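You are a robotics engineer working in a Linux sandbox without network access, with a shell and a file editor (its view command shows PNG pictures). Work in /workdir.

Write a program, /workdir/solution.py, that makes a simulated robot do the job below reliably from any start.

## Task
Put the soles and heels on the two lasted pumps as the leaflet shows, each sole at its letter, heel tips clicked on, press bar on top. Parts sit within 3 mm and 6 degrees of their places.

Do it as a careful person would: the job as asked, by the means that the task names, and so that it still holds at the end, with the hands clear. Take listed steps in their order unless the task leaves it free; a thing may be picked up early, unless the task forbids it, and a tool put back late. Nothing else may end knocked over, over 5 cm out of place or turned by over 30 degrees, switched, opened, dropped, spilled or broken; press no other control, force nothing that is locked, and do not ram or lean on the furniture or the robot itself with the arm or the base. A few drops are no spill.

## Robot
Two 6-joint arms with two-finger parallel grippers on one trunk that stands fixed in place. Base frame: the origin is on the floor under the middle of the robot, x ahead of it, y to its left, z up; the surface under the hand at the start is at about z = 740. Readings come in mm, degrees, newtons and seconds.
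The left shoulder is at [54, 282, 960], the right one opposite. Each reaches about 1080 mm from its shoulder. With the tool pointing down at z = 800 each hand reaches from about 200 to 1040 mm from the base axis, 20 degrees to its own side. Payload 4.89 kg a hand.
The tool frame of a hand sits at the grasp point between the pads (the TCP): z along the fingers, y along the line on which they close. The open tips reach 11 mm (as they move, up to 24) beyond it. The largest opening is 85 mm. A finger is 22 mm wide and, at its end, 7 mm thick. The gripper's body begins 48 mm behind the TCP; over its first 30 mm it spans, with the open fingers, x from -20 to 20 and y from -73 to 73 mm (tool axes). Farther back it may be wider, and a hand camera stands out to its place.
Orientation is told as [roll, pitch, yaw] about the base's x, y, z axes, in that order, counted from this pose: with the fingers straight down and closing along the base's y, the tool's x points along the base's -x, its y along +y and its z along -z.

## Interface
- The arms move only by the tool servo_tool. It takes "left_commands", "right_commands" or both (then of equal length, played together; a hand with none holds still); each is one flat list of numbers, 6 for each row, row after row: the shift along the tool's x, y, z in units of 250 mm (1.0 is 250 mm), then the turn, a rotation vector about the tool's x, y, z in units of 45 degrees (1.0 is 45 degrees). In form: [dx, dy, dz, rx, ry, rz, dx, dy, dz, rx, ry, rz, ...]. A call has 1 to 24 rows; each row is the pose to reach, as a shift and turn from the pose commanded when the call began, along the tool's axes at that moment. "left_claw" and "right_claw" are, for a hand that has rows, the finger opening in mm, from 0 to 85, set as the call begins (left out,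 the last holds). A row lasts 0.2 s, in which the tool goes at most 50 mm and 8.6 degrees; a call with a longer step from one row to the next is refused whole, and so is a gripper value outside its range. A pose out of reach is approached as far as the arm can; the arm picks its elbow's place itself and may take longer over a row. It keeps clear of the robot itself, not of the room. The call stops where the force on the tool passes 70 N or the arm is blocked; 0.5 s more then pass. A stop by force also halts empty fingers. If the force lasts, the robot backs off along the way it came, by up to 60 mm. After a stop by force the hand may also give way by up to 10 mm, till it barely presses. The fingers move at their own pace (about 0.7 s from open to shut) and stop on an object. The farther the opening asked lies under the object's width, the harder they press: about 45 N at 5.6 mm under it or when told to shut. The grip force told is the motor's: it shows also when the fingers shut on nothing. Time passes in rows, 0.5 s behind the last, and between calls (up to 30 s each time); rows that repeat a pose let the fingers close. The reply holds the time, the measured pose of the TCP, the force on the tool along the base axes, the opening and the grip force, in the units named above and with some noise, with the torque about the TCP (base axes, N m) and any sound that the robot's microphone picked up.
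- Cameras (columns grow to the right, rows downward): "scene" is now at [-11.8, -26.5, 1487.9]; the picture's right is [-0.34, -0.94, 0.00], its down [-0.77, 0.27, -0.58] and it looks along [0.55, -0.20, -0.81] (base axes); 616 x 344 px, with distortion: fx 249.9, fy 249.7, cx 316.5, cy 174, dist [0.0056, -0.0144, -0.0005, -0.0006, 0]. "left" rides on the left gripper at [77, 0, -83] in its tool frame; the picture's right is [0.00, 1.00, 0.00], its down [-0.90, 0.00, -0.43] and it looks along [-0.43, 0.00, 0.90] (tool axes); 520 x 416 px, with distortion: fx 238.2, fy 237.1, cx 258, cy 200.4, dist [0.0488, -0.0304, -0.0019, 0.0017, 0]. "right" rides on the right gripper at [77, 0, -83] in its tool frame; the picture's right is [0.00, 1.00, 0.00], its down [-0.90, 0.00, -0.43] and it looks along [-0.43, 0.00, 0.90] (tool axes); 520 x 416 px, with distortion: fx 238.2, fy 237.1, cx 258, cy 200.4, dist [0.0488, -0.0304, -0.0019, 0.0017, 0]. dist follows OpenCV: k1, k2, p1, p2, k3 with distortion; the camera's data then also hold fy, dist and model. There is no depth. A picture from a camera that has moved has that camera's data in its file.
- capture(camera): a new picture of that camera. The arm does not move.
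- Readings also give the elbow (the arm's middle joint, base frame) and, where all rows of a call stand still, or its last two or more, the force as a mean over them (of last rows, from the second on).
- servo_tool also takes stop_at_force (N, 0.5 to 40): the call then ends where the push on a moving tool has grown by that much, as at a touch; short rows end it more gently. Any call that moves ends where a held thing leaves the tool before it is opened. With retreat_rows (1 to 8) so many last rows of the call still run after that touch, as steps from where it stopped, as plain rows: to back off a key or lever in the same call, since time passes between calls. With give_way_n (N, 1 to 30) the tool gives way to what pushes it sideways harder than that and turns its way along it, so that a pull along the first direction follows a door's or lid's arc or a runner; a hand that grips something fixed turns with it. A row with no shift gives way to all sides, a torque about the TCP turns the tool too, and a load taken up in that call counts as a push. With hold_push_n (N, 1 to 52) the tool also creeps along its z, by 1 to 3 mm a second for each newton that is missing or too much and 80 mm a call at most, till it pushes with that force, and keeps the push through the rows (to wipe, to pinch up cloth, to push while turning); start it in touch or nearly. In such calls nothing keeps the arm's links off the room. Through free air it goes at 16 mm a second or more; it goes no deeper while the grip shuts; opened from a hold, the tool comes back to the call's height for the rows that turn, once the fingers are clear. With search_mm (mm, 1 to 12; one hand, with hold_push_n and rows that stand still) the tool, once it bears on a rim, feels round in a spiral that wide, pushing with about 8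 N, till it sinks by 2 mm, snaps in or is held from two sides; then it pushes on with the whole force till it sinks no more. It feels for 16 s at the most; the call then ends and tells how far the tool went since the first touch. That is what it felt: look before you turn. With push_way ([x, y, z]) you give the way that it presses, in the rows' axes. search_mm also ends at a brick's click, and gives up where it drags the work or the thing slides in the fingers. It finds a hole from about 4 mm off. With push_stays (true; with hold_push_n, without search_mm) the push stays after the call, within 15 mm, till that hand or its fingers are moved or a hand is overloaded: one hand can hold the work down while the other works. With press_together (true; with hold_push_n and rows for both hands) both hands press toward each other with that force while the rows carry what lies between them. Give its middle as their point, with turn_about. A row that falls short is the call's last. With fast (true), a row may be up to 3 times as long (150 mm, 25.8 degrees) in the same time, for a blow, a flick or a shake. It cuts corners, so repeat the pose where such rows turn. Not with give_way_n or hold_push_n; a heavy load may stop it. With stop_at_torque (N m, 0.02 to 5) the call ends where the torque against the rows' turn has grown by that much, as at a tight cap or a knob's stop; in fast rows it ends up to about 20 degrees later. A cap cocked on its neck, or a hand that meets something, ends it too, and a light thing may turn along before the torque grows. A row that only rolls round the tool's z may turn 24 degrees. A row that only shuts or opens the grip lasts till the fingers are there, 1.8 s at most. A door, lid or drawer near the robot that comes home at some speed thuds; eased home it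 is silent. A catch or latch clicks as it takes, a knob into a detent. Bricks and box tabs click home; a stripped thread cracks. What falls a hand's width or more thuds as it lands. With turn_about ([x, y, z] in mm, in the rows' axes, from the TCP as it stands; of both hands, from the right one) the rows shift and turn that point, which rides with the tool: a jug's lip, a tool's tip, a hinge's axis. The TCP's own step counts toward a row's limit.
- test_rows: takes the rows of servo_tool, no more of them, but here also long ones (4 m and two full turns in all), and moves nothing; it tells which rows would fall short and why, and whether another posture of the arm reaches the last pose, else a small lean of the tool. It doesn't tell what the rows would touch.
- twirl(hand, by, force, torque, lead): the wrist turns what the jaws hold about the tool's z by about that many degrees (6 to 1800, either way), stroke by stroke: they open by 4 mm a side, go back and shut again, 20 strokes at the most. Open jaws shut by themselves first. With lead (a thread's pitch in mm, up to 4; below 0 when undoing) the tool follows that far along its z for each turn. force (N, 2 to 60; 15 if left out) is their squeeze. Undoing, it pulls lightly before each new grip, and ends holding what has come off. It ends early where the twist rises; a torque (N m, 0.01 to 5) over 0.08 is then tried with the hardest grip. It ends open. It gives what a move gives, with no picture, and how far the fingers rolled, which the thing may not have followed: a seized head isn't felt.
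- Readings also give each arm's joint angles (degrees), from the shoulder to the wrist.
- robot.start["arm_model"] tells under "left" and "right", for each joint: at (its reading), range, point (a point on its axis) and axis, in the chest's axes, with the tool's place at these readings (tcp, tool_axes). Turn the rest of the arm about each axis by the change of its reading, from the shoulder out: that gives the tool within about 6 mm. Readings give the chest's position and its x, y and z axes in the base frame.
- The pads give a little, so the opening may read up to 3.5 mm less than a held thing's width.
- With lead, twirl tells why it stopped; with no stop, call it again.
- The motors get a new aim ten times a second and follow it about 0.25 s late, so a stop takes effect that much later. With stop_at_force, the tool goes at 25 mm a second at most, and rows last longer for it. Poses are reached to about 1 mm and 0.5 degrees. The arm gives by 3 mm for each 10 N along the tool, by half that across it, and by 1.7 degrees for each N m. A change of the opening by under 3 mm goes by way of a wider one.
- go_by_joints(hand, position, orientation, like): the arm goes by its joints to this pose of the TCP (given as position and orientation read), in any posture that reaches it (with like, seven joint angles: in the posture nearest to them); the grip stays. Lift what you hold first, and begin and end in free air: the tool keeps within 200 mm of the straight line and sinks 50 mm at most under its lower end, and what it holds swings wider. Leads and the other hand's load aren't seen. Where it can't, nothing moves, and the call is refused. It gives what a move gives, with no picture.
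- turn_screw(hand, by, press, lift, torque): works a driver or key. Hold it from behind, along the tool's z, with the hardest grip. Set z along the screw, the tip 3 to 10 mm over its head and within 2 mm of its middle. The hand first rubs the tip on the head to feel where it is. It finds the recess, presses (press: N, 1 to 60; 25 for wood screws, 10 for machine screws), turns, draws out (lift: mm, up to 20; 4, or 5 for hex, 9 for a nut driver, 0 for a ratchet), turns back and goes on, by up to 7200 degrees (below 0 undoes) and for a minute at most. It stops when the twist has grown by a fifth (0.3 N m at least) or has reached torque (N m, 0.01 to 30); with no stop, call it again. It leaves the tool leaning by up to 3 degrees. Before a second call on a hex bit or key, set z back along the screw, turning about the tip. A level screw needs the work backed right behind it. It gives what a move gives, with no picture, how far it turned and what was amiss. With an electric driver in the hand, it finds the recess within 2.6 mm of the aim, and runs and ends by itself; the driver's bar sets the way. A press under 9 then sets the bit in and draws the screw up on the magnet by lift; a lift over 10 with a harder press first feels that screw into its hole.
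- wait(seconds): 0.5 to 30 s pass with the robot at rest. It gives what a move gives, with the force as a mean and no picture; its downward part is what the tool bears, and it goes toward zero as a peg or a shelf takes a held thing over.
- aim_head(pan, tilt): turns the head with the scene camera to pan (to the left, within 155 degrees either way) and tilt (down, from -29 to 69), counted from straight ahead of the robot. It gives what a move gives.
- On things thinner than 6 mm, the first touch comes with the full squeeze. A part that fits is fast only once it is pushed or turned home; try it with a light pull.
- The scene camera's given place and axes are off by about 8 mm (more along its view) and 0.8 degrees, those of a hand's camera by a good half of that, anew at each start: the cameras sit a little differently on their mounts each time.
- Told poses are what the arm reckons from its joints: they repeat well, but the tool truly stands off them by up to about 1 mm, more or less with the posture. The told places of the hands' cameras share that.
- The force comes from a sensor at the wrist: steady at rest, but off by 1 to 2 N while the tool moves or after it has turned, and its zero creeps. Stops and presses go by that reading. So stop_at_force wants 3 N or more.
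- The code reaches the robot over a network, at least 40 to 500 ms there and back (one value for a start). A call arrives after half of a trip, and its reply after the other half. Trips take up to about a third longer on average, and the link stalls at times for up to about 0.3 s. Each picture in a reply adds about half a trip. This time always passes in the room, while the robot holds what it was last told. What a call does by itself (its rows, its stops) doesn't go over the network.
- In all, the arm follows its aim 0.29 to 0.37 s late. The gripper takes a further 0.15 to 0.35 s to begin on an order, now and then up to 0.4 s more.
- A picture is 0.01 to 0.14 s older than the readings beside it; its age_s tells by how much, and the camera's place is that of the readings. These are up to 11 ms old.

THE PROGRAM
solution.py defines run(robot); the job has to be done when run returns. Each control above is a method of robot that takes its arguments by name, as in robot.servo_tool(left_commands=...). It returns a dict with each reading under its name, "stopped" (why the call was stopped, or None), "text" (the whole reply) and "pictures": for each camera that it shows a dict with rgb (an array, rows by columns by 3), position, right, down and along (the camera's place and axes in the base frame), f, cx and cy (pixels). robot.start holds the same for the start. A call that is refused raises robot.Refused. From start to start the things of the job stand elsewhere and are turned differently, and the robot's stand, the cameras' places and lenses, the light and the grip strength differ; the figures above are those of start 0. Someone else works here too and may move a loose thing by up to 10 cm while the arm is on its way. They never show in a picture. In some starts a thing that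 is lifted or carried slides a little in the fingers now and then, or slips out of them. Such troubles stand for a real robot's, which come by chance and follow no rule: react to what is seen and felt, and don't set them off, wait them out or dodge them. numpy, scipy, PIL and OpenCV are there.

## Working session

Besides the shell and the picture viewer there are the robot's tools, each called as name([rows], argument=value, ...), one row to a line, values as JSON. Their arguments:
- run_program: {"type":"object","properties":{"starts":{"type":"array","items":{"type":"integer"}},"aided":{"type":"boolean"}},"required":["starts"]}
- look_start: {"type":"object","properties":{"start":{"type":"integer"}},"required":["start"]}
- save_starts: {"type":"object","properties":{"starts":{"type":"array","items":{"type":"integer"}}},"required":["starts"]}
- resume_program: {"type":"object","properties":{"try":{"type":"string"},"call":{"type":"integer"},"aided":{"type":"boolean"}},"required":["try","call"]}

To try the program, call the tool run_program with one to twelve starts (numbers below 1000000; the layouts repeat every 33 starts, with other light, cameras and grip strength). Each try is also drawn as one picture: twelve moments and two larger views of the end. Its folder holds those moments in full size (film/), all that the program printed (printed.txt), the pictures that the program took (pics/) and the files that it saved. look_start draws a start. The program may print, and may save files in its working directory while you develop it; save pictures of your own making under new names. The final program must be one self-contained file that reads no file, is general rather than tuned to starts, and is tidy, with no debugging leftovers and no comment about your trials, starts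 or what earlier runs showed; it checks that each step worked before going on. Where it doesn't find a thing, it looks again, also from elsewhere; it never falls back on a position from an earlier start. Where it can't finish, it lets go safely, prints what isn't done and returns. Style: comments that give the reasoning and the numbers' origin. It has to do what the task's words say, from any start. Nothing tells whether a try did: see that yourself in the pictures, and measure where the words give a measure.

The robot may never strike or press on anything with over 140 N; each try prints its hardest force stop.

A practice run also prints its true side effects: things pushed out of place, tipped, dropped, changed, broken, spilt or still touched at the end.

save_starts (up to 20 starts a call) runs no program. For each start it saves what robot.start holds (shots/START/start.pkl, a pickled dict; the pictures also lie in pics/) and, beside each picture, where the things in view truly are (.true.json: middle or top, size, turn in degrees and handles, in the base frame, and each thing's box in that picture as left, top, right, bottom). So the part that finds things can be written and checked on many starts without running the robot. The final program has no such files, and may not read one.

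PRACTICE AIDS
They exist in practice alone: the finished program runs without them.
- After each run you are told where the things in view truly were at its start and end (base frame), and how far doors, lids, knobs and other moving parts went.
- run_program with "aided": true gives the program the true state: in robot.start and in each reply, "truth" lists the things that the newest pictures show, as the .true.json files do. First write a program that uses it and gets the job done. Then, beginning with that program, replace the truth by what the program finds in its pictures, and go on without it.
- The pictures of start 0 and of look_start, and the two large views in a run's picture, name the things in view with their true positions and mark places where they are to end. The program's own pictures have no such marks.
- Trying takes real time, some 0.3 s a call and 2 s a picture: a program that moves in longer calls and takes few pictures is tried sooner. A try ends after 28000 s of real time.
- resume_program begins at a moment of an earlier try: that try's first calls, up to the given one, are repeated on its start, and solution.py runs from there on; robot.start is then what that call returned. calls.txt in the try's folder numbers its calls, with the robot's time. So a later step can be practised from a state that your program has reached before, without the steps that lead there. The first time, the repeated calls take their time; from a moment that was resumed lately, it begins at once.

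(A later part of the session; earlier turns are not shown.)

```bash
cd /workdir && cat src/f_arm.py src/g_world.py src/h_look.py
```

```text
# ------------------------------------------------------------------------------------------------
# The arms
# ------------------------------------------------------------------------------------------------

DOWN = np.diag([-1.0, 1.0, -1.0, 1.0])  # the tool at orientation [0, 0, 0]
# Link lengths, from the arm model that the robot tells.
UPPER_ARM, FOREARM, WRIST_SIDE, WRIST_LINK, WRIST_TO_TCP = 425.0, 392.0, 134.0, 100.0, 242.0
ROLL_LIMIT = 168.0  # the last joint ends at 175


class Hand:
    """One arm: what it was told, what it reads, and where its links stand for a pose of the tool."""

    def __init__(self, robot, name, events):
        self.robot, self.name, self.events = robot, name, events
        self.side = 1 if name == "left" else -1
        self.base = np.add(robot.start["chest position"], robot.start["arm_model"][name]["point"][0])
        self.mount_error = np.eye(4)
        self.offset = np.zeros(3)  # makes this arm's reckoning agree with the other's
        self.greens = []  # the bench's colour in each of this camera's pictures
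        self.grip = None  # while it holds something
        self.shunned = []  # places of the wrist that the arm failed to reach
        self.read(robot.start)
        self.claw = 85.0

    def read(self, reply):
        self.reply = reply
        self.pose = shift(np.add(reply[self.name + "_position"], self.offset))
        self.pose[:3, :3] = (Rotation.from_euler("xyz", reply[self.name + "_orientation"], degrees=True).as_matrix()
                             @ DOWN[:3, :3])
        self.opening = float(reply[self.name + "_grip_width"])
        self.force = np.array(reply[self.name + "_wrist_force"], float)
        self.events += [str(reply[key]) for key in ("heard", "stopped") if reply.get(key)]

    def correct(self, offset):
        self.offset = self.offset + offset
        self.pose = shift(offset) @ self.pose

    def look(self):
        return Picture(self.robot.capture(camera=self.name)["pictures"][self.name], self)

    def play(self, poses, **options):
        """Run through the poses, a row each. Gives the reason if that was stopped."""
        for first in range(0, max(len(poses) - 1, 1), 23):  # each further call begins with the last one's end
            if first and max(gap(self.pose, poses[first])) > 8:
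                return "it fell short"
            rows = [inverse(self.pose) @ pose for pose in poses[first:first + 24]]
            numbers = np.concatenate([np.r_[row[:3, 3] / 250, rotation_vector(row) / 45] for row in rows])
            try:
                self.read(self.robot.servo_tool(**{self.name + "_commands": numbers.tolist()}, **options))
            except self.robot.Refused as refusal:
                return str(refusal)
            if self.reply["stopped"]:
                return self.reply["stopped"]
        return None

    def set_claw(self, opening):
        self.claw = float(np.clip(opening, 0, 85))
        self.play([self.pose], **{self.name + "_claw": self.claw})

    def feel(self, goal, force, stride=1.5, way=-UP):
        """Go slowly along a line to the goal, till something pushes back. Says whether that happened."""
        left = max((goal - self.pose)[:3, 3] @ unit(way), 0)
        rests = np.linspace(left, 0, int(left / stride) + 2)[1:]
        return bool(self.play([shift(-rest * unit(way)) @ goal for rest in rests], stop_at_force=force))

    def push(self, force, **options):
        self.play([self.pose] * 4, hold_push_n=force, push_way=(-UP @ self.pose[:3, :3]).tolist(), **options)

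    def rise(self, height, step=15.0):
        self.play(self.line(shift(height * UP) @ self.pose, step))

    def line(self, goal, step=40.0, twist=8.0):
        """Rows along the straight way to the goal."""
        distance, degrees = gap(self.pose, goal)
        count = int(max(1, np.ceil(distance / step), np.ceil(degrees / twist)))
        way = inverse(self.pose) @ goal
        return [self.pose @ shift(way[:3, 3] * k / count) @ turn(rotation_vector(way) * k / count)
                for k in range(1, count + 1)]

    def wrist_axes(self, position, pointing):
        """The wrist's centre, the normal of the arm's plane, and the last but one joint's axis."""
        wrist = position - WRIST_TO_TCP * pointing - self.base
        out = np.maximum(np.hypot(wrist[..., 0], wrist[..., 1]), WRIST_SIDE + 1)
        bearing = np.arctan2(wrist[..., 1], wrist[..., 0]) + self.side * np.arcsin(WRIST_SIDE / out)
        normal = np.stack([-np.sin(bearing), np.cos(bearing), 0 * bearing], -1)
        return wrist, normal, unit(np.cross(pointing, normal))

    def posture(self, poses):
        """For poses of the tool: balls that hold the links, the last joint's angle, and the leeway left."""
        position, pointing = poses[..., :3, 3], poses[..., :3, 2]
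        wrist, normal, axis = self.wrist_axes(position, pointing)
        knuckle = wrist - WRIST_LINK * axis
        end = knuckle + self.side * 127 * normal  # of the forearm
        ahead = np.cross(normal, UP)
        out = np.sum(end * ahead, -1)
        span = np.hypot(out, end[..., 2])
        raised = np.arctan2(end[..., 2], out) + np.arccos(np.clip(
            (UPPER_ARM ** 2 + span ** 2 - FOREARM ** 2) / (2 * UPPER_ARM * span), -1, 1))
        elbow = UPPER_ARM * (np.cos(raised)[..., None] * ahead + np.sin(raised)[..., None] * UP)
        roll = np.degrees(np.arctan2(np.sum(poses[..., :3, 1] * axis, -1), -np.sum(poses[..., :3, 0] * axis, -1)))
        # Neither stretched nor folded up, and away from the wrist's singular posture.
        leeway = np.min([805 - span, span - 215, out - 130, 2 * (ROLL_LIMIT - np.abs(roll)),
                         200 * (0.9 - np.abs(np.sum(pointing * normal, -1)))], 0)
        balls = np.stack([elbow, (elbow + end) / 2, end, knuckle, wrist, wrist + 60 * pointing,
                          wrist + 115 * pointing], -2) + self.base
        return balls, roll, leeway

    BALL_RADII = np.array([70, 45, 60, 60, 60, 44, 46.0])

    def with_roll(self, position, pointing, roll):
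        """The tool pose that has this angle of the last joint."""
        pointing = unit(pointing)
        axis = self.wrist_axes(np.asarray(position, float), pointing)[2]
        pose = shift(position)
        pose[:3, :3] = np.c_[-axis, np.cross(axis, pointing), pointing]
        return pose @ turn([0, 0, roll])

    def sweep(self, start, goal, step=45.0):
        """Rows from one pose to another, turning the way round that the last joint allows."""
        rolls = self.posture(np.array([start, goal]))[1]
        count = int(max(1, gap(start, goal)[0] / step + 1, abs(rolls[1] - rolls[0]) / 10))
        while True:
            poses = [self.with_roll(start[:3, 3] * (1 - t) + goal[:3, 3] * t, start[:3, 2] * (1 - t) + goal[:3, 2] * t,
                                    rolls[0] * (1 - t) + rolls[1] * t) for t in np.linspace(0, 1, count + 1)]
            widest = max(gap(a, b)[1] for a, b in zip(poses, poses[1:]))
            if widest < 8.3:
                return poses[1:]
            count = int(count * widest / 8.2) + 1


# ------------------------------------------------------------------------------------------------
# The workplace: what stands where, and how the hands get about in it
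# ------------------------------------------------------------------------------------------------

class Setback(Exception):
    """A step did not work out; the caller looks again and tries anew."""


class Workplace:
    def __init__(self, robot):
        self.robot = robot
        self.events = []        # sounds and reasons for stops since the fingers last closed on a part
        self.hands = [Hand(robot, name, self.events) for name in ("right", "left")]
        self.right = self.hands[0]  # the jig stands to its side: only this hand reaches all of it
        self.jig, self.jig_pose = Jig(), None
        self.things = []
        self.phantoms = []      # sightings that a closer look did not bear out
        self.doubted = []       # poses of parts that the last look before gripping did not bear out
        self.failed_grips = []
        self.random = np.random.default_rng(0)

    def other(self, hand):
        return self.hands[hand is self.right]

    def noticed(self, *words):
        return any(word in event for word in words for event in self.events)

    def distance(self, points, without=None, reach=30):
        """Distance of points from everything known; exact up to `reach`."""
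        shape, points = points.shape[:-1], points.reshape(-1, 3)
        local = apply(inverse(self.jig_pose), points)
        out = np.minimum(self.jig.room_distance(local), points[:, 2] - BENCH)
        low = np.flatnonzero(local[:, 2] < POST_TOP + 10 + reach)
        if len(low):
            points, local = points[low], local[low]
            near = (np.abs(local[:, 0] - 95) < 125 + reach) & (np.abs(local[:, 1]) < 120 + reach)
            out[low[near]] = np.minimum(out[low[near]], self.jig.distance(local[near]))
            first, last = points.min(0) - reach, points.max(0) + reach
            for thing in self.things:
                if thing is not without and np.all(thing.low < last) and np.all(thing.high > first):
                    near = thing.encloses(points, reach)
                    if near.any():
                        out[low[near]] = np.minimum(out[low[near]], thing.distance(points[near], reach))
        return out.reshape(shape)

    def link_room(self, hand, poses):
        """How much room the links have, beyond 10 mm for the roughness of their model."""
        balls, _, leeway = hand.posture(poses)
        other = self.other(hand)
        parked = self.rest_pose(other)
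        others = np.vstack([other.posture(parked)[0], apply(parked, [0, 0, -60]), other.base])
        apart = np.linalg.norm(balls[..., None, :] - others, axis=-1) - np.r_[other.BALL_RADII + 50, 160, 200]
        room = (np.minimum(self.distance(balls, reach=90), apart.min(-1)) - hand.BALL_RADII - 10).min(-1)
        return np.where(leeway > 0, room, np.minimum(room, leeway))

    def arm_room(self, hand, poses):
        """The same for choosing where to go, which also leaves out what the arm has failed to reach."""
        room = self.link_room(hand, poses)
        for wrist in hand.shunned:
            room[np.linalg.norm(poses[:, :3, 3] - WRIST_TO_TCP * poses[:, :3, 2] - wrist, axis=1) < 60] = -1
        return room

    def room(self, poses, points, without=None):
        """For each pose of the tool, how much room these points of it have."""
        return self.distance(apply_each(poses, points), without).min(1)

    def clearance(self, hand, poses, openings=()):
        poses = np.reshape(poses, (-1, 4, 4))
        points = [part for opening in (hand.opening, *openings)
                  for part in (finger_points(opening)[::2], body_points(opening))]
        if hand.grip:
            points.append(apply(inverse(hand.grip.tool), hand.grip.kind.skin))
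        return np.minimum(self.link_room(hand, poses), self.room(poses, np.vstack(points)))

    def stations(self, hand, pose):
        """Poses by which to leave or near this one: over it, nearer to the robot, or back along the tool."""
        place, pointing, roll = pose[:3, 3], pose[:3, 2], hand.posture(pose)[1]
        middle = np.array([450.0, self.jig_pose[1, 3] / 2 + hand.side * 170, 1080.0])
        stations = [(np.r_[place[:2], max(place[2], height)] * (1 - pull) + middle * pull, pull) for height, pull in
                    ((0, 0), (880, 0), (970, 0), (880, 0.25), (1020, 0.1), (900, 0.6), (0, 1))]
        stations += [(place - 150 * pointing, 0), (place + [-130, 0, 40], 0)]
        return [hand.with_roll(position, pointing * (1 - pull) - UP * pull, roll) for position, pull in stations]

    def route(self, hand, goal):
        """Rows to the goal that keep 15 mm from everything; less only near an end that has less itself."""
        ends = np.array([hand.pose, goal])
        at_ends, (outward, inward) = self.clearance(hand, ends), (self.stations(hand, end) for end in ends)
        best = -8, None
        for i, j in sorted(itertools.product(range(len(outward)), repeat=2), key=sum):
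            stations = [hand.pose, outward[i], inward[j], goal]
            legs = [leg for leg in zip(stations, stations[1:]) if max(gap(*leg)) > 0.01]
            poses = np.array([goal] + [pose for leg in legs for pose in hand.sweep(*leg, step=16)])
            away = np.linalg.norm(poses[:, None, :3, 3] - ends[:, :3, 3], axis=-1)
            wanted, room = np.minimum((at_ends - 2 + 0.1 * away).min(1), 15), self.clearance(hand, poses)
            if (room - wanted).min() > best[0] and np.all(room > np.minimum(wanted - 3, 1)):
                best = (room - wanted).min(), legs
            if best[0] >= 0:
                break
        if best[1] is None:
            raise Setback("no clear way for the %s hand" % hand.name)
        return [pose for leg in best[1] for pose in hand.sweep(*leg)]

    def move(self, hand, goal, claw=None):
        """Go to the goal. The fingers travel at the narrower of their old and new openings."""
        if claw is not None and claw < hand.claw:
            hand.set_claw(claw)
        stopped = hand.play(self.route(hand, goal) + [goal])
        if stopped or max(gap(hand.pose, goal)) > 5:
            if not stopped or "left the tool" not in stopped:
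                hand.shunned.append(apply(goal, -WRIST_TO_TCP * UP))
            raise Setback("the %s hand did not get there: %s" % (hand.name, stopped or "it fell short"))
        if claw is not None and claw > hand.claw:
            hand.set_claw(claw)

    def rest_pose(self, hand):
        """Out of the other hand's way and, on the right, with the wrist well off the wall."""
        y = 600 if hand.side > 0 else max(-520, self.jig_pose[1, 3] - 220)
        return shift(380, y, 1120) @ DOWN

    def use(self, hand):
        other = self.other(hand)
        if gap(other.pose, self.rest_pose(other))[0] > 40:
            self.move(other, self.rest_pose(other))

    def viewpoint(self, hand, points, distance, used=(), slant=20, roll=None, margin=15):
        """The best pose of the tool for seeing the points, and what speaks against it.

        The view should be no more than `slant` off the vertical, and 35 degrees from those in `used`:
        across a long thing, since its edges look the same from anywhere along them.
        """
        target = points.mean(0)
        _, sizes, axes = np.linalg.svd(points - target, full_matrices=False)
        crosswise = np.eye(3) - np.outer(axes[0], axes[0]) * (1 - sizes[1] / sizes[0])
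        stretch = np.repeat([1.0, 1.25, 1.6, 2.1], len(VIEWS))
        poses = np.tile(VIEWS, (4, 1, 1))
        back = -poses[:, :3, :3] @ GAZE
        eyes = target + back * stretch[:, None] * distance
        poses[:, :3, 3] = eyes - poses[:, :3, :3] @ MOUNT[:3, 3]
        fit_for_use = self.arm_room(hand, poses) > margin
        poses, back, eyes, stretch = (a[fit_for_use] for a in (poses, back, eyes, stretch))
        points = thinned(points, 10)
        seen = np.einsum("npi,nij->npj", points - eyes[:, None], poses[:, :3, :3] @ MOUNT[:3, :3])
        across, down = np.abs(seen[..., 0]) / seen[..., 2], seen[..., 1] / seen[..., 2]
        shown = (across < 0.95) & (down > -0.75) & (down < np.where(across < 0.25, 0.6, 0.2))  # past the fingers
        rays = points[:, None] + unit(eyes[:, None] - points)[:, :, None] * np.arange(30, 180, 18)[:, None]
        rays = apply(inverse(self.jig_pose), rays)
        shown &= np.minimum(self.jig.distance(rays), self.jig.room_distance(rays)).min(-1) > 0
        cost = (np.maximum(np.degrees(np.arccos(np.clip(back[:, 2], -1, 1))) - slant, 0) + 50 * (stretch - 1)
                + 100 * (1 - shown.mean(1)))
        rolls = hand.posture(poses)[1]
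        cost += 0.05 * np.abs(rolls - hand.posture(hand.pose)[1]) if roll is None else 0.5 * np.abs(rolls - roll)
        for picture in used:
            apart = np.degrees(np.linalg.norm((back - unit(picture.pose[:3, 3] - target)) @ crosswise, axis=1))
            cost += 1.5 * np.maximum(35 - apart, 0)
        for i in np.argsort(cost)[:150]:
            if self.clearance(hand, poses[i], (0, 42, 85))[0] > margin:
                return poses[i], cost[i]
        return None, np.inf

    def view(self, hand, points, distance, **wishes):
        pose = self.viewpoint(hand, points, distance, **wishes)[0]
        if pose is None:
            raise Setback("the %s hand can't get a view" % hand.name)
        self.use(hand)
        self.move(hand, pose, 85)
        return hand.look()


# ------------------------------------------------------------------------------------------------
# Looking for the jig and the parts
# ------------------------------------------------------------------------------------------------

SURE = 0.65  # a shape fitted to the wrong thing gets a merit of under 0.6, on the right one about 0.9


class Lookout(Workplace):
    def find_jig(self):
        """Find the jig roughly with the head's camera, then exactly, and the cameras' mounts with it."""
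        picture = self.robot.start["pictures"]["scene"]
        for pan in (-20, 0, -40, 25, None):
            pose, score = spot_jig(Picture(picture), self.jig, shift(600, 0, BENCH + SEAT), 560, 8)
            if score > 0.45:
                self.jig_pose = pose
                break
            if pan is None:
                raise Setback("the jig is not to be seen")
            for hand in self.hands:  # an arm may be in the way
                hand.play(hand.sweep(hand.pose, shift(380, hand.side * 380, 1130) @ DOWN))
            self.robot.aim_head(pan=pan, tilt=50)
            picture = self.robot.capture(camera="scene")["pictures"]["scene"]
        for hand in self.hands:
            pictures, first = [], hand is self.right
            # The jig has to show in different parts of the picture and with the wrist turned,
            # or a shifted or turned camera can't be told from a shifted or turned jig.
            for x, y, roll in ((-110, 0, -100), (0, 130, 0), (0, -130, 0), (-110, 0, 80), (0, 0, 160), (0, 0, 0)):
                with contextlib.suppress(Setback):
                    pictures.append(self.view(hand, apply(self.jig_pose, self.jig.pale + [x, y, 0]), 200,
                                              roll=roll, slant=10, margin=40 if first else 15))
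            pose, share = calibrate(hand, pictures, self.jig, self.jig_pose)
            if share < 0.5:
                raise Setback("the %s camera doesn't show the jig" % hand.name)
            if first:
                self.jig_pose = pose
            hand.correct(apply(self.jig_pose, self.jig.centre) - apply(pose, self.jig.centre))

    def loose(self, kind):
        return [thing for thing in self.things if thing.kind is kind and not thing.fitted]

    def nearer_hand(self, points, distance):
        return min(self.hands, key=lambda hand: self.viewpoint(hand, points, distance, slant=0)[1]
                   + 0.02 * np.linalg.norm(points.mean(0) - hand.base) + 3 * hand.side)

    def take_stock(self, scans, least=0.35):
        """Enter the scans' best sightings, as many as there are parts and no two in one place."""
        found = [thing for kind in STOCK for thing in self.loose(kind) if thing.merit < SURE]
        self.things = [thing for thing in self.things if thing not in found]
        wanted = [kind for kind in STOCK if sum(thing.kind is kind for thing in self.things) < STOCK[kind]]
        found += [thing for scan in scans for kind in wanted for thing in scan.candidates(kind) if thing.merit > least]
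        for new in sorted(found, key=lambda thing: -thing.merit):
            if (sum(thing.kind is new.kind for thing in self.things) < STOCK[new.kind]
                    and not any(new.overlaps(thing) for thing in self.things if thing.kind in STOCK)
                    and not any(new.overlaps(thing) for thing in self.phantoms if new.merit < SURE)):
                self.things.append(new)

    def survey(self):
        """Look over the whole bench, each time from somewhat different places."""
        patch = np.array([[x, y, -SEAT] for x in (-130, 0, 130) for y in (-200, 0, 200)])
        scatter = 50 if self.things else 0
        pictures = []
        for hand in self.hands[::-1]:
            for x, y in ((-170, 120), (40, 120), (250, 150), (250, 350), (40, 350), (-170, 350)):
                aim = np.r_[[x, hand.side * y] + self.random.uniform(-scatter, scatter, 2), 0]
                with contextlib.suppress(Setback):
                    pictures.append(self.view(hand, apply(self.jig_pose, patch + aim), 330 - scatter, slant=10))
        scan = Scan(self, pictures, self.jig_pose[:2, 3] - [390, 490], self.jig_pose[:2, 3] + [420, 640],
                    [*STOCK, *BOARDS.values()])
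        self.things = [thing for thing in self.things if thing.fitted] + [Thing(PLATE, self.jig_pose)]
        for side, board in BOARDS.items():
            self.things += [thing for thing in scan.candidates(board, 2)
                            if side * (thing.centre - self.jig_pose[:3, 3])[1] > 0][:1]
        self.take_stock([scan])
        self.things += scan.clutter(self.things)

    def views_of(self, points, distance, count=3):
        hand, pictures = self.nearer_hand(points, distance), []
        for _ in range(count):
            pictures.append(self.view(hand, points, distance, used=pictures))
        return pictures

    def look_around(self, point):
        """Look anew at all that lies near a point: as far as a thing may have been moved, and more."""
        pictures = self.views_of(np.c_[circle(*point[:2], 130, 8), np.full(8, BENCH)], 290)
        scans = []
        if PLATE.body.across(apply(inverse(self.jig_pose), point)) < 40:  # it may lie on the shoes
            higher = self.views_of(apply(self.jig_pose, self.jig.maroon + 30 * UP), 270)
            middle = apply(self.jig_pose, self.jig.centre)
            scans = [Scan(self, higher, middle - 220, middle + 220, STOCK, BENCH + SEAT + height)
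                     for height in (-24, -3, 18, 39)]
            pictures += higher
        self.things = [thing for thing in self.things if thing.kind not in STOCK or thing.fitted
                       or np.linalg.norm((thing.centre - point)[:2]) > 140]
        self.take_stock([Scan(self, pictures, point - 250, point + 250, STOCK)] + scans, 0.5)

    @staticmethod
    def on_shoes(thing):
        return thing.centre[2] > BENCH + 60  # the boards' highest rests are 50 mm

    def look_closely(self, hand, thing, views=2):
        """The part as close views show it, or None where it isn't there."""
        kind, pictures = thing.kind, []
        floor = thing.low[2] - 3 if self.on_shoes(thing) else BENCH
        while True:
            pictures.append(self.view(hand, apply(thing.pose, kind.rim[:, 0]), 150 + 0.6 * kind.radius, used=pictures))
            if len(pictures) < views:
                continue
            scan = Scan(self, pictures, thing.centre - kind.radius - 40, thing.centre + kind.radius + 40, [kind], floor)
            expected = scan.verify(thing.guise, thing.pose, 1 if thing.fitted else 10)
            found = [new for new in scan.candidates(kind, 2) + [expected]
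                     if not any(new.overlaps(old) for old in self.things if old.kind is kind and old is not thing)]
            favour = 0.1 if thing.fitted else 0.03  # a recess's outline rivals that of its part
            best = max(found, key=lambda new: new.merit + favour * (new is expected), default=None)
            if best and best.merit > (SURE if len(pictures) == views else 0.57):
                reversed_ = kind is BAR and best.pose[:3, 0] @ thing.pose[:3, 0] < 0  # its ends are alike
                return Thing(kind, best.pose @ turn([0, 0, 180]), best.merit) if reversed_ else best
            if len(pictures) > views:
                return None
```

```bash
cd /workdir && cat src/i_grip.py
```

```text
# ------------------------------------------------------------------------------------------------
# Choosing a grip
# ------------------------------------------------------------------------------------------------

def across(kind, x):
    """A site where the pads can take the part: its frame (on the underside, closing along y), width and height."""
    body, sides = kind.body, kind.rim[np.abs(kind.rim[:, 0, 0] - x) < 11, 1]
    ahead, aside, _ = np.sign(sides[:, 0].round(2)) @ sides
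    frame = flat([x, 0, body.bottom(x)], np.degrees(np.arctan2(aside, ahead)))
    y = apply(inverse(frame), kind.skin[np.abs(kind.skin[:, 0] - x) < 11])[:, 1]
    slope = np.degrees(np.arctan2(body.bottom(x + 5) - body.bottom(x - 5), 10))
    return (frame @ shift(0, (y.min() + y.max()) / 2, 0) @ turn([0, -slope, 0]), np.ptp(y),
            float(body.top(x) - body.bottom(x)))


def lengthwise(kind):
    return flat([kind.centre[0], 0, 0], 90), kind.body.high[0] - kind.body.low[0], kind.body.high[2]


def askew(kind, heading):
    """Between the two outermost points at any heading. The part may turn in such a grip."""
    skin = apply(turn([0, 0, -heading]), kind.skin)
    x, y, _ = (skin[skin[:, 1].argmin()] + skin[skin[:, 1].argmax()]) / 2
    return turn([0, 0, heading]) @ shift(x, y, 0), np.ptp(skin[:, 1]), kind.body.high[2]


def grip_sites(kind, only_to_move):
    """The sites worth trying, each with a penalty."""
    if kind is SHANK:  # best near its holes, where an error in heading matters least
        sites = [(across(kind, x), 0 if only_to_move else 0.05 * abs(x - 10)) for x in (-8, 10, 28, 50, 75, 100)]
        by_faces = [((frame @ shift(0, 0, STEEL / 2) @ turn([roll, 0, 0]) @ shift(0, 0, -7), STEEL, 14.0), 1)
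                    for (frame, _, _), _ in sites for roll in (90, -90)]
        return sites + by_faces * only_to_move
    if kind in SOLES.values():  # where its sides are parallel
        return [(across(kind, x), penalty) for x, penalty in ((5, 3), (50, 0), (66, 1), (140, 4))]
    if kind is BAR:  # it is heavy, and would tip in the fingers
        return [(across(kind, x), abs(x) / 12) for x in (0, -30, 30, -60, 60)]
    others = [(askew(kind, heading), 7) for heading in (-68, -45, -22, 22, 45, 68)] * only_to_move
    if kind in (CORK, PAD):
        return [(lengthwise(kind), 0), (across(kind, -10), 4)] + others
    return [(across(kind, 8), 0), (lengthwise(kind), 2.5)] + others


class Grip:
    """The tool's pose in the part's frame, and what the planner has worked out for it."""

    def __init__(self, kind, tool, width, bite, cost):
        self.kind, self.tool, self.width, self.bite, self.cost = kind, tool, width, bite, cost
        self.hand = self.opening = self.way_in = self.way_out = self.goal = self.drop = self.taken = None

    def over(self, height):
        """The tool's pose that holds the part so high over its goal."""
        return shift(height * UP) @ self.goal @ self.tool

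    def height(self):
        return (self.hand.pose @ inverse(self.tool))[2, 3] - self.goal[2, 3]


def possible_grips(thing, only_to_move):
    """The tool may lean about the line on which it closes; for a mere move also a little across it."""
    grips, enough = [], 5.5 if thing.kind is SHANK else 4.4  # a thin part pops out of the very tips
    for (frame, width, height), penalty in grip_sites(thing.kind, only_to_move):
        if (thing.pose @ frame)[2, 2] < -0.3 and only_to_move:
            frame = frame @ turn([180, 0, 0], np.array([0, 0, height / 2]))
        for roll, pitch in itertools.product((0, -6, 6, -13, 13, -24, 24, -34, 34) if only_to_move else (0,), range(-70, 71, 10)):
            lean = turn([roll, 0, 0]) @ turn([0, pitch, 0])
            slant = angle((thing.pose @ frame @ lean)[:3, 2], UP)
            if slant > 68:
                continue
            corner = 11 * np.clip(pitch / 25, -1, 1)  # a leaning pad grips with its lower corner
            rise = (11 - abs(corner)) * abs(np.sin(np.radians(pitch))) - width / 2 * abs(np.tan(np.radians(roll)))
            for bite, flip in itertools.product({2.4, 3.3, 4.4, 5.5, 7, max(height - 1.5, 3.3)}, (0, 180)):
                tool = (frame @ shift(0, 0, height - bite + rise) @ lean @ shift(-corner, 0, finger_reach(width))
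                        @ DOWN @ turn([0, 0, flip]))
                shallow = 2 * max(enough - bite, 0) + 0.25 * max(height - 1.5 - bite, 0) + 0.1 * max(bite - height, 0)
                cost = penalty + shallow + 0.06 * abs(pitch) + 0.2 * abs(roll) + 0.02 * slant
                grips.append(Grip(thing.kind, tool, width, bite, cost))
    return sorted(grips, key=lambda grip: grip.cost)


def along(pose, offsets, spacing=10):
    """The pose carried through these offsets, in small steps."""
    corners = np.vstack([np.zeros(3), offsets])
    return np.array([shift(point) @ pose for a, b in zip(corners, corners[1:])
                     for point in np.linspace(a, b, int(np.linalg.norm(b - a) / spacing) + 2)[1:]])


class Planner(Lookout):
    def ways_out(self, thing):
        """Ways to lift the part, with costs: straight up, or first aside from under a shoe or a ledge."""
        skin = thinned(thing.kind.skin, 80)
        near_jig = self.jig.distance(apply(inverse(self.jig_pose) @ thing.pose, skin)).min() < 70
        top = UP * (max(BENCH + SEAT + RISE - thing.low[2], 50) if near_jig else 50)
        ways = []
        for reach in (0, 20, 45, 80, 120):
            for aside, rise in itertools.product(circle(0, 0, reach, 16 if reach else 1), (8, 18)):
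                way = [rise * UP, np.r_[aside, rise], np.r_[aside, 0] + top]
                room = self.room(along(thing.pose, way), skin, thing)
                # It may brush along what it leans on at first.
                ways.append((reach / 30 + 1.5 * max(-room[:2].min(), 0) + 1.5 * max(3 - room[2:].min(), 0), way))
        return [way for way in sorted(ways, key=lambda way: way[0]) if way[0] < 14]

    def check_pick(self, grip, thing, ways_out):
        """Fill in the opening and the ways in and out. Gives the cost of their tightness."""
        def body_room(poses, opening):
            return min(self.room(poses, body_points(opening)).min(), self.arm_room(grip.hand, poses).min() + 3)

        pose, choices = thing.pose @ grip.tool, []
        for play, way in itertools.product((8, 5, 3), (45 * UP, -45 * pose[:3, 2])):
            opening = min(grip.width + 2 * play, 85)
            poses = np.vstack([pose[None], along(pose, [3 * UP, way])])
            fingers = self.room(poses, finger_points(opening), thing)
            if fingers[0] > 0.3 and fingers[1:].min() > 1 and (body := body_room(poses, opening)) > 3:
                cost = 1.5 * max(3 - fingers[1:].min(), 0) + 0.3 * max(9 - body, 0) + 12 / play - 1.5
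                choices.append((cost, opening, way))
                if cost < 0.9:
                    break
        if choices:
            cost, grip.opening, grip.way_in = min(choices, key=lambda choice: choice[0])
            gripper = np.vstack([finger_points(grip.width)[::2], body_points(grip.width)])
            ends = np.array([shift(way[-1]) @ pose for _, way in ways_out])
            roomy = (self.arm_room(grip.hand, ends) > 0) & (self.room(ends, body_points(grip.width)) > 5)
            for further, grip.way_out in itertools.islice(itertools.compress(ways_out, roomy), 12):
                poses = along(pose, grip.way_out, 15)
                if self.arm_room(grip.hand, poses).min() > 0 and self.room(poses, gripper, thing).min() > 2:
                    return cost + further
        return np.inf

    def check_place(self, grip, step):
        """Fill in the goal, and how far over it the fingers have to let go. Gives the cost."""
        camera = grip.tool @ MOUNT
        guide = np.array([0.0, 0.0, 0.0]) if step.kind is not BAR else grip.tool[:3, 3] * [1, 0, 0]
        seen = apply(inverse(camera), guide)
        cost = (0.15 * max(angle(camera[:3, 3] - guide, UP) - 45, 0)  # the camera has to see it in the fingers
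                + 10 * max(abs(seen[1] / seen[2] + 0.1) - 0.5, 0))
        heights = np.array([0, 1, 2, 3, 4, 5, 6, 7, 8, 10, 12, 15, 25, 35, step.entry + 25])
        for place in step.places:
            goal = self.jig_pose @ place
            poses = np.array([shift(0, 0, height) @ goal @ grip.tool for height in heights])
            arm = self.arm_room(grip.hand, np.vstack([poses[[0, -1]], [poses[0] @ turn(tip) for tip in 4 * np.r_[np.eye(3), -np.eye(3)]]])).min()
            if arm < 0:
                continue
            fingers = self.room(poses, np.vstack([finger_points(grip.width), finger_points(grip.width + 8)]))
            grip.drop = heights[np.argmax(fingers > -0.4)]
            body = self.room(poses[heights >= grip.drop], body_points(grip.width + 8)).min()
            if grip.drop <= 10 and fingers[heights >= grip.drop + 3].min() > 1.5 and body > 4:
                grip.goal = goal
                return cost + (0.5 if step.pinned else 1.2) * grip.drop + 0.2 * max(10 - body, 0)
        return np.inf

    def best_grip(self, thing, step=None, hands=None, limit=30.0):
        """The cheapest grip that takes the part to its place or, with no step, just off its spot."""
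        best, grips = None, possible_grips(thing, step is None)
        ways_out = self.ways_out(thing)
        if not grips or not ways_out:
            return None
        poses, widths = thing.pose @ np.array([grip.tool for grip in grips]), np.array([grip.width for grip in grips])
        for hand in hands or self.hands:
            roomy = self.arm_room(hand, poses) > 0
            for width in set(widths):
                for points, least in ((body_points(width)[::3], 3), (finger_points(width + 6), 0.3)):
                    some = roomy & (widths == width)
                    roomy[some] = self.room(poses[some], points, thing) > least
            for grip in map(copy.copy, itertools.compress(grips, roomy)):
                if grip.cost + ways_out[0][0] >= limit:
                    break
                grip.hand = hand
                grip.cost += 3 * sum(old.kind is grip.kind and old.hand is hand and grip.bite <= old.bite
                                     and max(gap(old.tool, grip.tool)) < 12
                                     for old in self.failed_grips)
                if step:
                    grip.cost += self.check_place(grip, step)
                if grip.cost + ways_out[0][0] < limit:
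                    grip.cost += self.check_pick(grip, thing, ways_out)
                    if grip.cost < limit:
                        best, limit = grip, grip.cost - 0.2
        return best

    def best_stroke(self, thing, length=60):
        """A hand and its poses for pushing the part, with shut fingers, to where there is more room over it."""
        skin, fingers = apply(thing.pose, thing.kind.skin), apply_each(VIEWS, finger_points(0))
        lowest = fingers[..., 2].min(1)
        tips = fingers[..., 2] < lowest[:, None] + max(np.ptp(skin[:, 2]), 5)
        middles = np.sum(fingers * tips[..., None], 1) / tips.sum(1)[:, None]
        ways = unit(np.c_[circle(0, 0, 1, 24), np.zeros(24)])
        overhead = thing.centre + length * ways[:, None] + np.outer((100, 130, 160, 270), UP)
        merits = self.distance(overhead, thing, 150).mean(1) + self.random.uniform(0, 8, len(ways))
        for way in ways[np.argsort(-merits)]:
            if self.room(along(shift(2.5 * UP) @ thing.pose, [length * way]), thing.kind.skin, thing).min() < 0.5:
                continue
            poses = VIEWS.copy()
            ahead = np.where(tips, (fingers - middles[:, None]) @ way, 0).max(1)
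            poses[:, :3, 3] = thing.centre - middles + np.outer(((skin - thing.centre) @ way).min() - 6 - ahead, way)
            poses[:, 2, 3] = skin[:, 2].min() + 1.5 - lowest
            for hand in self.hands:
                reached = poses[self.arm_room(hand, poses) > 0]
                for pose in sorted(reached, key=lambda pose: pose[2, 2]):
                    path = along(shift(25 * UP) @ pose, [-25 * UP, length * way - 25 * UP, length * way], 8)
                    if (self.arm_room(hand, path).min() > 0 and self.room(path, body_points(0)).min() > 4
                            and self.room(path, finger_points(0), thing).min() > 0):
                        return hand, pose, length * way
        raise Setback("the fingers can't get at the " + thing.kind.name)

    def free_spot(self, grip):
        """A pose on the open bench, within the right hand's easy reach, to lay the part down in."""
        kind, hand = grip.kind, grip.hand
        lying = turn([0, 20.5 if kind is SHANK else 11 if kind in SOLES.values() else 0, 0])
        spots = np.mgrid[320:600:20, -520:260:20, 0:1].reshape(3, -1).T + [0, 0, BENCH]
        spots = spots[self.arm_room(self.right, np.array([shift(spot + 30 * UP) @ DOWN for spot in spots])) > 30]
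        spots = spots[np.linalg.norm((spots - self.right.base)[:, :2], axis=1) < 780]
        gripper = np.vstack([finger_points(grip.width + 10), body_points(grip.width + 10)])
        for roll in (0, 12, -12, 24, -24, 36, -36, 90, -90):  # less than flat where the grip allows no more
            choices = []
            for heading in range(0, 360, 20):
                pose = turn([0, 0, heading]) @ lying @ turn([roll, 0, 0])
                pose[:3, 3] = -np.r_[apply(pose, kind.centre)[:2], apply(pose, kind.skin)[:, 2].min()]
                fall = max(0.3 - apply(pose @ grip.tool, gripper)[:, 2].min(), 0)
                if fall > 12:
                    break
                poses = np.array([shift(spot + fall * UP) @ pose for spot in spots])
                poses = poses[self.arm_room(hand, poses @ grip.tool) > 15]
                poses = poses[self.arm_room(hand, shift(50 * UP) @ poses @ grip.tool) > 15]
                if not len(poses):
                    continue
                points = np.vstack([kind.skin, kind.face, apply(grip.tool, gripper[::4])])
                points = points[apply(pose, points)[:, 2] < 55]
                around = self.open_bench(apply_each(poses, points)[..., :2]).min(1)
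                merit = np.minimum(around, 40) - 0.03 * np.linalg.norm(poses[:, :3, 3] - hand.pose[:3, 3], axis=1)
                choices.append((merit.max(), around[merit.argmax()], poses[merit.argmax()]))
            if choices:
                _, around, pose = max(choices, key=lambda choice: choice[0])
                if around > 6:
                    return pose
        raise Setback("no free spot for the " + kind.name)

    def open_bench(self, points):
        """How far points lie from anything that stands on the bench, as seen from above."""
        corner, taken = np.array([0, -1000]), np.ones((1000, 550), np.uint8)
        for thing in self.things:
            cv2.fillConvexPoly(taken, cv2.convexHull(np.int32((apply(thing.pose, thing.kind.skin)[:, :2] - corner) / 2)), 0)
        taken[:, :125] = 0  # the bench's front edge is at x = 195; stay 55 mm behind it
        return 2 * sample(cv2.distanceTransform(taken, cv2.DIST_L2, 5), (points - corner) / 2)
```

```bash
cd /workdir && cat src/j_handle.py src/k_job.py
```

```text
# ------------------------------------------------------------------------------------------------
# Taking, holding and laying down a part
# ------------------------------------------------------------------------------------------------

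class Handler(Planner):
    def confirm(self, hand, thing):
        new = self.look_closely(hand, thing)
        self.things.remove(thing)
        if new is None:
            self.phantoms.append(thing)
            self.look_around(thing.centre)
            raise Setback("the %s is not where it was seen" % thing.kind.name)
        self.things.append(new)
        return new

    def neighbour(self, thing, points, reach):
        """The loose part, other than this one, that is nearest to the points, if it is within reach."""
        others = [(other.distance(points).min(), other) for other in self.things
                  if other.kind in STOCK and not other.fitted and other is not thing]
        return min(others + [(reach, None)], key=lambda other: other[0])[1]

    def plan(self, thing, step):
        """A grip that puts the part on or, if there is no good one, a grip to move it to open bench."""
        grip = step and self.best_grip(thing, step)
        if not grip or grip.cost > 10:
            grip = self.best_grip(thing, limit=grip.cost - 7 if grip else 40) or grip
        return grip

    def take(self, thing, step, depth=0):
        """Take the part, or else what is in its way. Gives the grip; it has a goal if it is for the step.

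        The hand that will take it looks at it first, since the two arms' errors differ.
        """
        face = apply(thing.pose, thing.kind.face)
        blocker = self.neighbour(thing, np.vstack([face + height * UP for height in (2, 4, 6)]), 0)
        looked = []
        while not blocker or depth > 1:
            grip = self.plan(thing, step)
            hand = grip.hand if grip else self.nearer_hand(apply(thing.pose, thing.kind.skin), 200)
            if hand not in looked:
                thing = self.confirm(hand, thing)
                looked.append(hand)
            elif grip:
                self.pick(thing, grip)
                return grip
            else:
                blocker = self.neighbour(thing, apply(thing.pose, thing.kind.skin), 35)
                if not blocker or depth > 1:
                    self.rake(thing)
                    raise Setback("there was no room to grip the %s; it has been pushed out" % thing.kind.name)
        return self.take(blocker, None, depth + 1)

    def rake(self, thing):
        hand, pose, stroke = self.best_stroke(thing)
        self.use(hand)
        self.move(hand, shift(25 * UP) @ pose, 0)
        if hand.feel(pose, 5, 2):
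            pose = shift(UP) @ hand.pose
        hand.feel(shift(stroke) @ pose, 6, 3, stroke)
        self.things.remove(thing)
        self.things.append(Thing(thing.guise, shift(0.85 * (hand.pose - pose)[:3, 3]) @ thing.pose))
        hand.play([*along(hand.pose, [-0.05 * stroke, 25 * UP])])

    def pick(self, thing, grip):
        hand, pose, name = grip.hand, thing.pose @ grip.tool, thing.kind.name
        above = shift(grip.way_in) @ pose
        self.use(hand)
        self.move(hand, above, grip.opening)
        if not any(max(gap(thing.pose, doubted)) < 3 for doubted in self.doubted):
            picture = hand.look()
            seen, share = fit(thing.guise, thing.pose, [picture], spread=(0.5, 0.5, 0.5, 1, 1, 1))
            if share < 0.3 or gap(seen, thing.pose, thing.kind.centre)[0] > 2.5:
                self.doubted.append(thing.pose)  # if a new look finds it there again, this view is just poor
                raise Setback("the %s seems to have been moved" % name)
        self.failed_grips.append(grip)
        if not hand.feel(shift(grip.way_in / 6) @ pose, 6, 4, -grip.way_in):
            hand.feel(pose, 6, 1.5, -grip.way_in)
        if gap(hand.pose, pose)[0] > 2.5:
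            hand.play(hand.line(above))
            raise Setback("the fingers met something over the " + name)
        self.events.clear()
        hand.set_claw(grip.width - 10)
        if not -4.5 < hand.opening - grip.width < 3 or self.noticed("left the tool"):
            hand.set_claw(grip.opening)
            hand.play(hand.line(above))
            raise Setback("the fingers did not close on the %s as they should" % name)
        self.things.remove(thing)
        hand.grip, grip.taken = grip, inverse(thing.pose) @ hand.pose
        hand.play([*along(hand.pose, grip.way_out[:1], 4), *along(hand.pose, grip.way_out, 15)[1:]])
        if self.lost(grip):
            raise Setback("the %s slipped out" % name)
        self.failed_grips.pop()

    def lost(self, grip):
        return grip.hand.opening < grip.width - 6 or self.noticed("left the tool")

    def sight(self, grip):
        """See how the part sits in the fingers. Says whether it has slid by more than a trifle.

        One picture hardly tells the distance, so the fit is held to the pose in which the part was
        taken, but loosely in height, the way that its weight pulls it.
        """
        if self.lost(grip):
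            raise Setback("the %s slipped out" % grip.kind.name)
        picture, tips = grip.hand.look(), apply(grip.taken, UP * finger_reach(grip.width))
        turns = [sign * turned for turned in (10 * grip.taken[:3, 1], 4 * UP) for sign in (1, -1)]
        starts = [np.r_[0, 0, -sunk, 0, 0, 0] for sunk in (0, 5, 10)] + [np.r_[0, 0, 0, turned] for turned in turns]
        pose, share = max((fit(grip.kind, picture.tool @ inverse(grip.taken), [picture], (8, 6, 4, 3, 2, 1.5),
                               (0.5, 0.5, 3, 3, 3, 2), pivot=tips, start=start) for start in starts),
                          key=lambda trial: trial[1])
        if share < 0.5:
            raise Setback("the %s is not to be made out in the fingers" % grip.kind.name)
        before, grip.tool = grip.tool, inverse(pose) @ picture.tool
        distance, degrees = gap(inverse(before), inverse(grip.tool))
        return distance > 2 or degrees > 4

    @staticmethod
    def let_go(grip):
        hand = grip.hand
        hand.set_claw(max(grip.width, hand.opening) + 8)
        hand.grip = None
        hand.play([shift(height * UP) @ hand.pose for height in (2, 6, 14, 30, 45)])

    def lay_down(self, grip):
        grip.goal = self.free_spot(grip)
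        self.move(grip.hand, grip.over(30))
        if not grip.hand.feel(grip.over(6), 5, 4):
            grip.hand.feel(grip.over(0), 5)
        self.let_go(grip)
        self.things.append(Thing(grip.kind, grip.goal))

    def free_hands(self):
        """Lay down what a hand still holds, and look for what it has lost."""
        for hand in self.hands:
            if hand.grip and not self.lost(hand.grip):
                self.lay_down(hand.grip)
            if hand.grip:
                point, hand.grip = apply(hand.pose @ inverse(hand.grip.tool), hand.grip.kind.centre), None
                hand.set_claw(hand.claw)  # the loss may still be about to stop a call
                hand.rise(30, 10)
                self.look_around(point)


# ------------------------------------------------------------------------------------------------
# The job
# ------------------------------------------------------------------------------------------------

class Cobbler(Handler):
    def clicked(self):
        return self.noticed("snap", "click")

    def line_up(self, grip, step, height):
        """Hold the part over its place, as it now sits in the fingers."""
        for _ in range(3):
            grip.hand.play(grip.hand.line(grip.over(height), 20) + [grip.over(height)])
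            if not self.sight(grip):
                return
            if self.check_place(grip, step) > 15:
                raise Setback("the %s has slid too far in the fingers" % grip.kind.name)

    def lower(self, grip, step):
        """Bring the part down over its pins or into its pocket. Says whether it got there."""
        hand = grip.hand

        def sink(height, force, stride, guided=True):
            goal = shift((height - grip.height()) * UP) @ hand.pose if guided else grip.over(height)
            hand.feel(goal, force, stride)
            nearly = grip.drop + (2.5 if step.kind is TIP else 4.5)
            return grip.height() < max(height + 1.2, nearly) or self.clicked() or self.lost(grip)

        hand.play(hand.line(grip.over(max(step.entry, grip.drop) + 4), 4))
        if not step.pinned:
            return sink(grip.drop - 1, 5, 1, False)
        entered = sink(max(step.entry - 8, -2), 6, 1.2, False)
        if entered and step.entry > 12 and not self.lost(grip):
            if self.sight(grip):  # a thin part that misses the pins just tips in the fingers
                return False
            entered = sink(grip.drop + 3, 8, 2.5) and sink(grip.drop - 3, 5, 1.2)
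        if not entered:
            hand.push(7, search_mm=3)
        return entered or sink(grip.drop - 3, 6, 1.5)

    def thread_on(self, grip, step):
        hand = grip.hand
        self.line_up(grip, step, step.clear)
        for _ in range(3):
            self.line_up(grip, step, max(step.entry, grip.drop) + 10)
            if self.lower(grip, step):
                return
            hand.rise(step.entry + 12 - grip.height(), 5)
        raise Setback("the %s doesn't go on" % step.kind.name)

    def put_on(self, grip, step):
        hand = grip.hand
        self.move(hand, grip.over(step.clear))
        try:
            self.thread_on(grip, step)
        except Setback:
            if not self.lost(grip):  # what slips out here may well have fallen into place
                hand.rise(step.clear - grip.height(), 5)
                raise
        if step.kind is TIP and not self.clicked() and not self.lost(grip):
            hand.push(14)  # it would slide in the fingers at a little over 20 N
        self.let_go(grip)
        step.goal, step.thing = grip.goal, Thing(step.kind, grip.goal)
        step.thing.fitted = True
        self.things.append(step.thing)

    def reach_down(self, step, site, opening, depth):
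        """Bring the fingertips down to a site on the work. Gives their pose there, and whether they touched."""
        hand = self.right
        poses = np.array([step.goal @ site @ shift(UP * finger_reach(opening)) @ DOWN @ turn([0, 0, flip])
                          for flip in (0, 180)])
        room = np.minimum(np.minimum(self.link_room(hand, poses), self.room(poses, body_points(opening))), 10)
        pose = poses[np.argmax(room - 0.001 * np.abs(hand.posture(poses)[1] - hand.posture(hand.pose)[1]))]
        self.use(hand)
        self.move(hand, shift(step.clear * UP) @ pose, opening)
        return pose, hand.feel(shift(7 * UP) @ pose, 6, 4) or hand.feel(shift(-depth * UP) @ pose, 5)

    def touch(self, step, site, opening, force=5):
        """Set the fingertips on a site with this force, and lift them. Gives how high over the site they rested."""
        pose, _ = self.reach_down(step, site, opening, 2)
        self.right.push(force)
        height = (self.right.pose - pose)[2, 3]
        self.right.rise(step.clear)
        return height

    def gauge(self, step):
        """How much too high a part stands over the rim of its recess.

        Pictures can't tell: the gap round a part is as dark as the part. Touching the rim as well
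        as the part takes out the arm's error.
        """
        frame, _, thickness = across(step.kind, 105 if step.kind is SHANK else 0)
        beside = (0, 23 * step.side) if step.kind is SHANK else (40, 0)
        rim = self.touch(step, frame @ shift(*beside, step.recess), 0)
        return self.touch(step, frame @ shift(0, 0, max(thickness, step.recess)), 0) - rim

    def square_up(self, step):
        """Centre a part: at each site, one finger and then the other pushes it as far as its place."""
        kind, hand = step.kind, self.right
        sites = ([across(kind, 105 if kind is SHANK else 140)] if step.pinned
                 else [across(kind, 24), across(kind, -10), lengthwise(kind)])
        for frame, width, thickness in sites:
            # The fingers come down beside the part, both as it was seen and as it should lie.
            local = apply(inverse(step.goal @ frame) @ step.thing.pose, kind.skin)
            sides = np.r_[local[np.abs(local[:, 0]) < 13, 1], -width / 2, width / 2]
            aside, opening = (sides.min() + sides.max()) / 2, min(np.ptp(sides) + 10, 85)
            height = 0.3 * thickness
            if step.recess:  # it rests on the rim, so they must pass just over that
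                height += step.recess + min(self.touch(step, frame @ shift(0, aside, step.recess), opening), 2)
            pose, blocked = self.reach_down(step, frame @ shift(0, aside, height), opening, 0)
            play = (hand.opening - width) / 2
            for offset in () if blocked else (play, -play, 0):
                goal = shift((offset - aside) * (step.goal @ frame)[:3, 1]) @ pose
                hand.feel(goal, 8, way=(goal - hand.pose)[:3, 3])
            hand.rise(step.clear)

    def press(self, step, force):
        """Press a part down, the fingertips on both sides of its pins. Gives how much too high it stays."""
        top = shift(UP * step.kind.slabs[-1].top(np.zeros(1)))
        return self.touch(step, top, 0 if step.kind in (BAR, TIP) else 14, force)

    def inspect(self, step):
        """Measure the part. Gives how far it is off: in height, in degrees, and sideways at its ends."""
        kind, new = step.kind, self.look_closely(self.right, step.thing)
        self.things.remove(step.thing)
        step.thing = new
        if new is None:
            self.look_around(apply(step.goal, kind.centre))
            raise Setback("the %s is not at its place" % kind.name)
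        new.fitted = True
        self.things.append(new)
        off = inverse(step.goal) @ new.pose
        aside = np.linalg.norm((apply(off, kind.skin) - kind.skin)[:, :2], axis=1).max()
        return (apply(off, kind.centre) - kind.centre)[2], gap(off, np.eye(4))[1], aside

    @staticmethod
    def nearly_on(step, thing):
        """Whether pushing and pressing can bring the part home from where it is."""
        aside = np.linalg.norm((thing.centre - apply(step.goal, step.kind.centre))[:2])
        return aside < (7 if step.pinned else 16) and gap(thing.pose, step.goal)[1] < (15 if step.pinned else 35)

    def settle(self, step):
        """See that the part sits right, and help it if it doesn't."""
        for round_ in range(6 if step.recess else 3):
            height, degrees, aside = self.inspect(step)
            if not self.nearly_on(step, step.thing):
                break
            if step.recess:
                if self.gauge(step) < 0.7:  # on the rim, its middle is too high by half the recess or more
                    return
                self.square_up(step)
            elif step.kind in SOLES.values() and aside > 2.5 and round_ < 2:
                self.square_up(step)
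            elif step.kind is TIP and not self.clicked():
                if self.press(step, 45 if round_ else 25) < 1.5 and round_:
                    return
            elif (height < 1.7 and degrees < 3.5 or self.press(step, 12) < 2) and aside < 5:
                return
        step.thing.fitted, step.thing = False, None
        raise Setback("it doesn't sit right, and has to come off again")

    def uncover(self):
        """Move aside an outsole that has room under it for a part, and look there."""
        raised = [sole for kind in SOLES.values() for sole in self.loose(kind) if sole.centre[2] > BENCH + 10]
        if raised:
            sole = max(raised, key=lambda sole: sole.centre[2])
            self.take(sole, None)
            self.free_hands()
            self.look_around(sole.centre)

    def locate(self, step):
        """The loose part for this step. Of twins, the one that lies more to the shoe's side."""
        on_jig = functools.partial(self.look_around, apply(self.jig_pose, self.jig.centre))
        for search in () if self.loose(step.kind) else (self.survey, on_jig, self.uncover, self.uncover):
            search()
            if any(thing.merit > SURE for thing in self.loose(step.kind)):
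                break
        if not self.loose(step.kind):
            raise Setback("no %s is to be seen" % step.kind.name)
        return max(self.loose(step.kind),
                   key=lambda thing: (thing.merit > SURE, self.on_shoes(thing), step.side * thing.centre[1]))

    def fetch(self, step):
        try:
            return self.take(self.locate(step), step)
        except Setback:
            for thing in self.loose(step.kind):  # what won't come off again is given another chance
                if step.goal is not None and self.on_shoes(thing) and self.nearly_on(step, thing):
                    step.thing, thing.fitted = thing, True
            raise

    def follow_sole(self, step):
        """A pad's pocket is in the outsole, which has some play on the pins."""
        sole = next(thing for thing in self.things if thing.kind is SOLES[step.side])
        lying = inverse(self.jig_pose) @ sole.pose
        pocket = apply(lying, np.r_[POCKET * [1, step.side], RISE + LEATHER])
        step.places = [flat([*pocket[:2], RISE + LEATHER], heading_of(lying))]

    def do(self, step):
        if step.kind is PAD:
            self.follow_sole(step)
        for _ in range(12):
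            try:
                self.free_hands()
                if not step.thing:
                    grip = self.fetch(step)
                    if grip.goal is None:  # it was only to be moved
                        continue
                    self.put_on(grip, step)
                self.settle(step)
                return
            except Setback as trouble:
                print("%s: %s" % (step.name, trouble))
        raise Setback("no success with the " + step.name)

    def withdraw(self):
        """Leave the hands empty and clear of the work."""
        for hand in self.hands:
            with contextlib.suppress(Setback):
                self.free_hands()
            if hand.grip:  # there is no way to a free spot, so set it down where it is
                hand.feel(shift((BENCH - hand.pose[2, 3]) * UP) @ hand.pose, 5, 4)
                self.let_go(hand.grip)
            with contextlib.suppress(Setback):
                self.move(hand, self.rest_pose(hand), 85)


def run(robot):
    cobbler, steps = Cobbler(robot), leaflet()
    try:
        cobbler.find_jig()
        cobbler.survey()
        while steps:
            cobbler.do(steps[0])
            del steps[0]
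    except Setback as trouble:  # later parts would cover the fault, so the work ends here
        print("Stopped: %s. Not done: %s." % (trouble, ", ".join(step.name for step in steps)))
    else:
        print("All parts are on.")
    if cobbler.jig_pose is not None:
        cobbler.withdraw()
```

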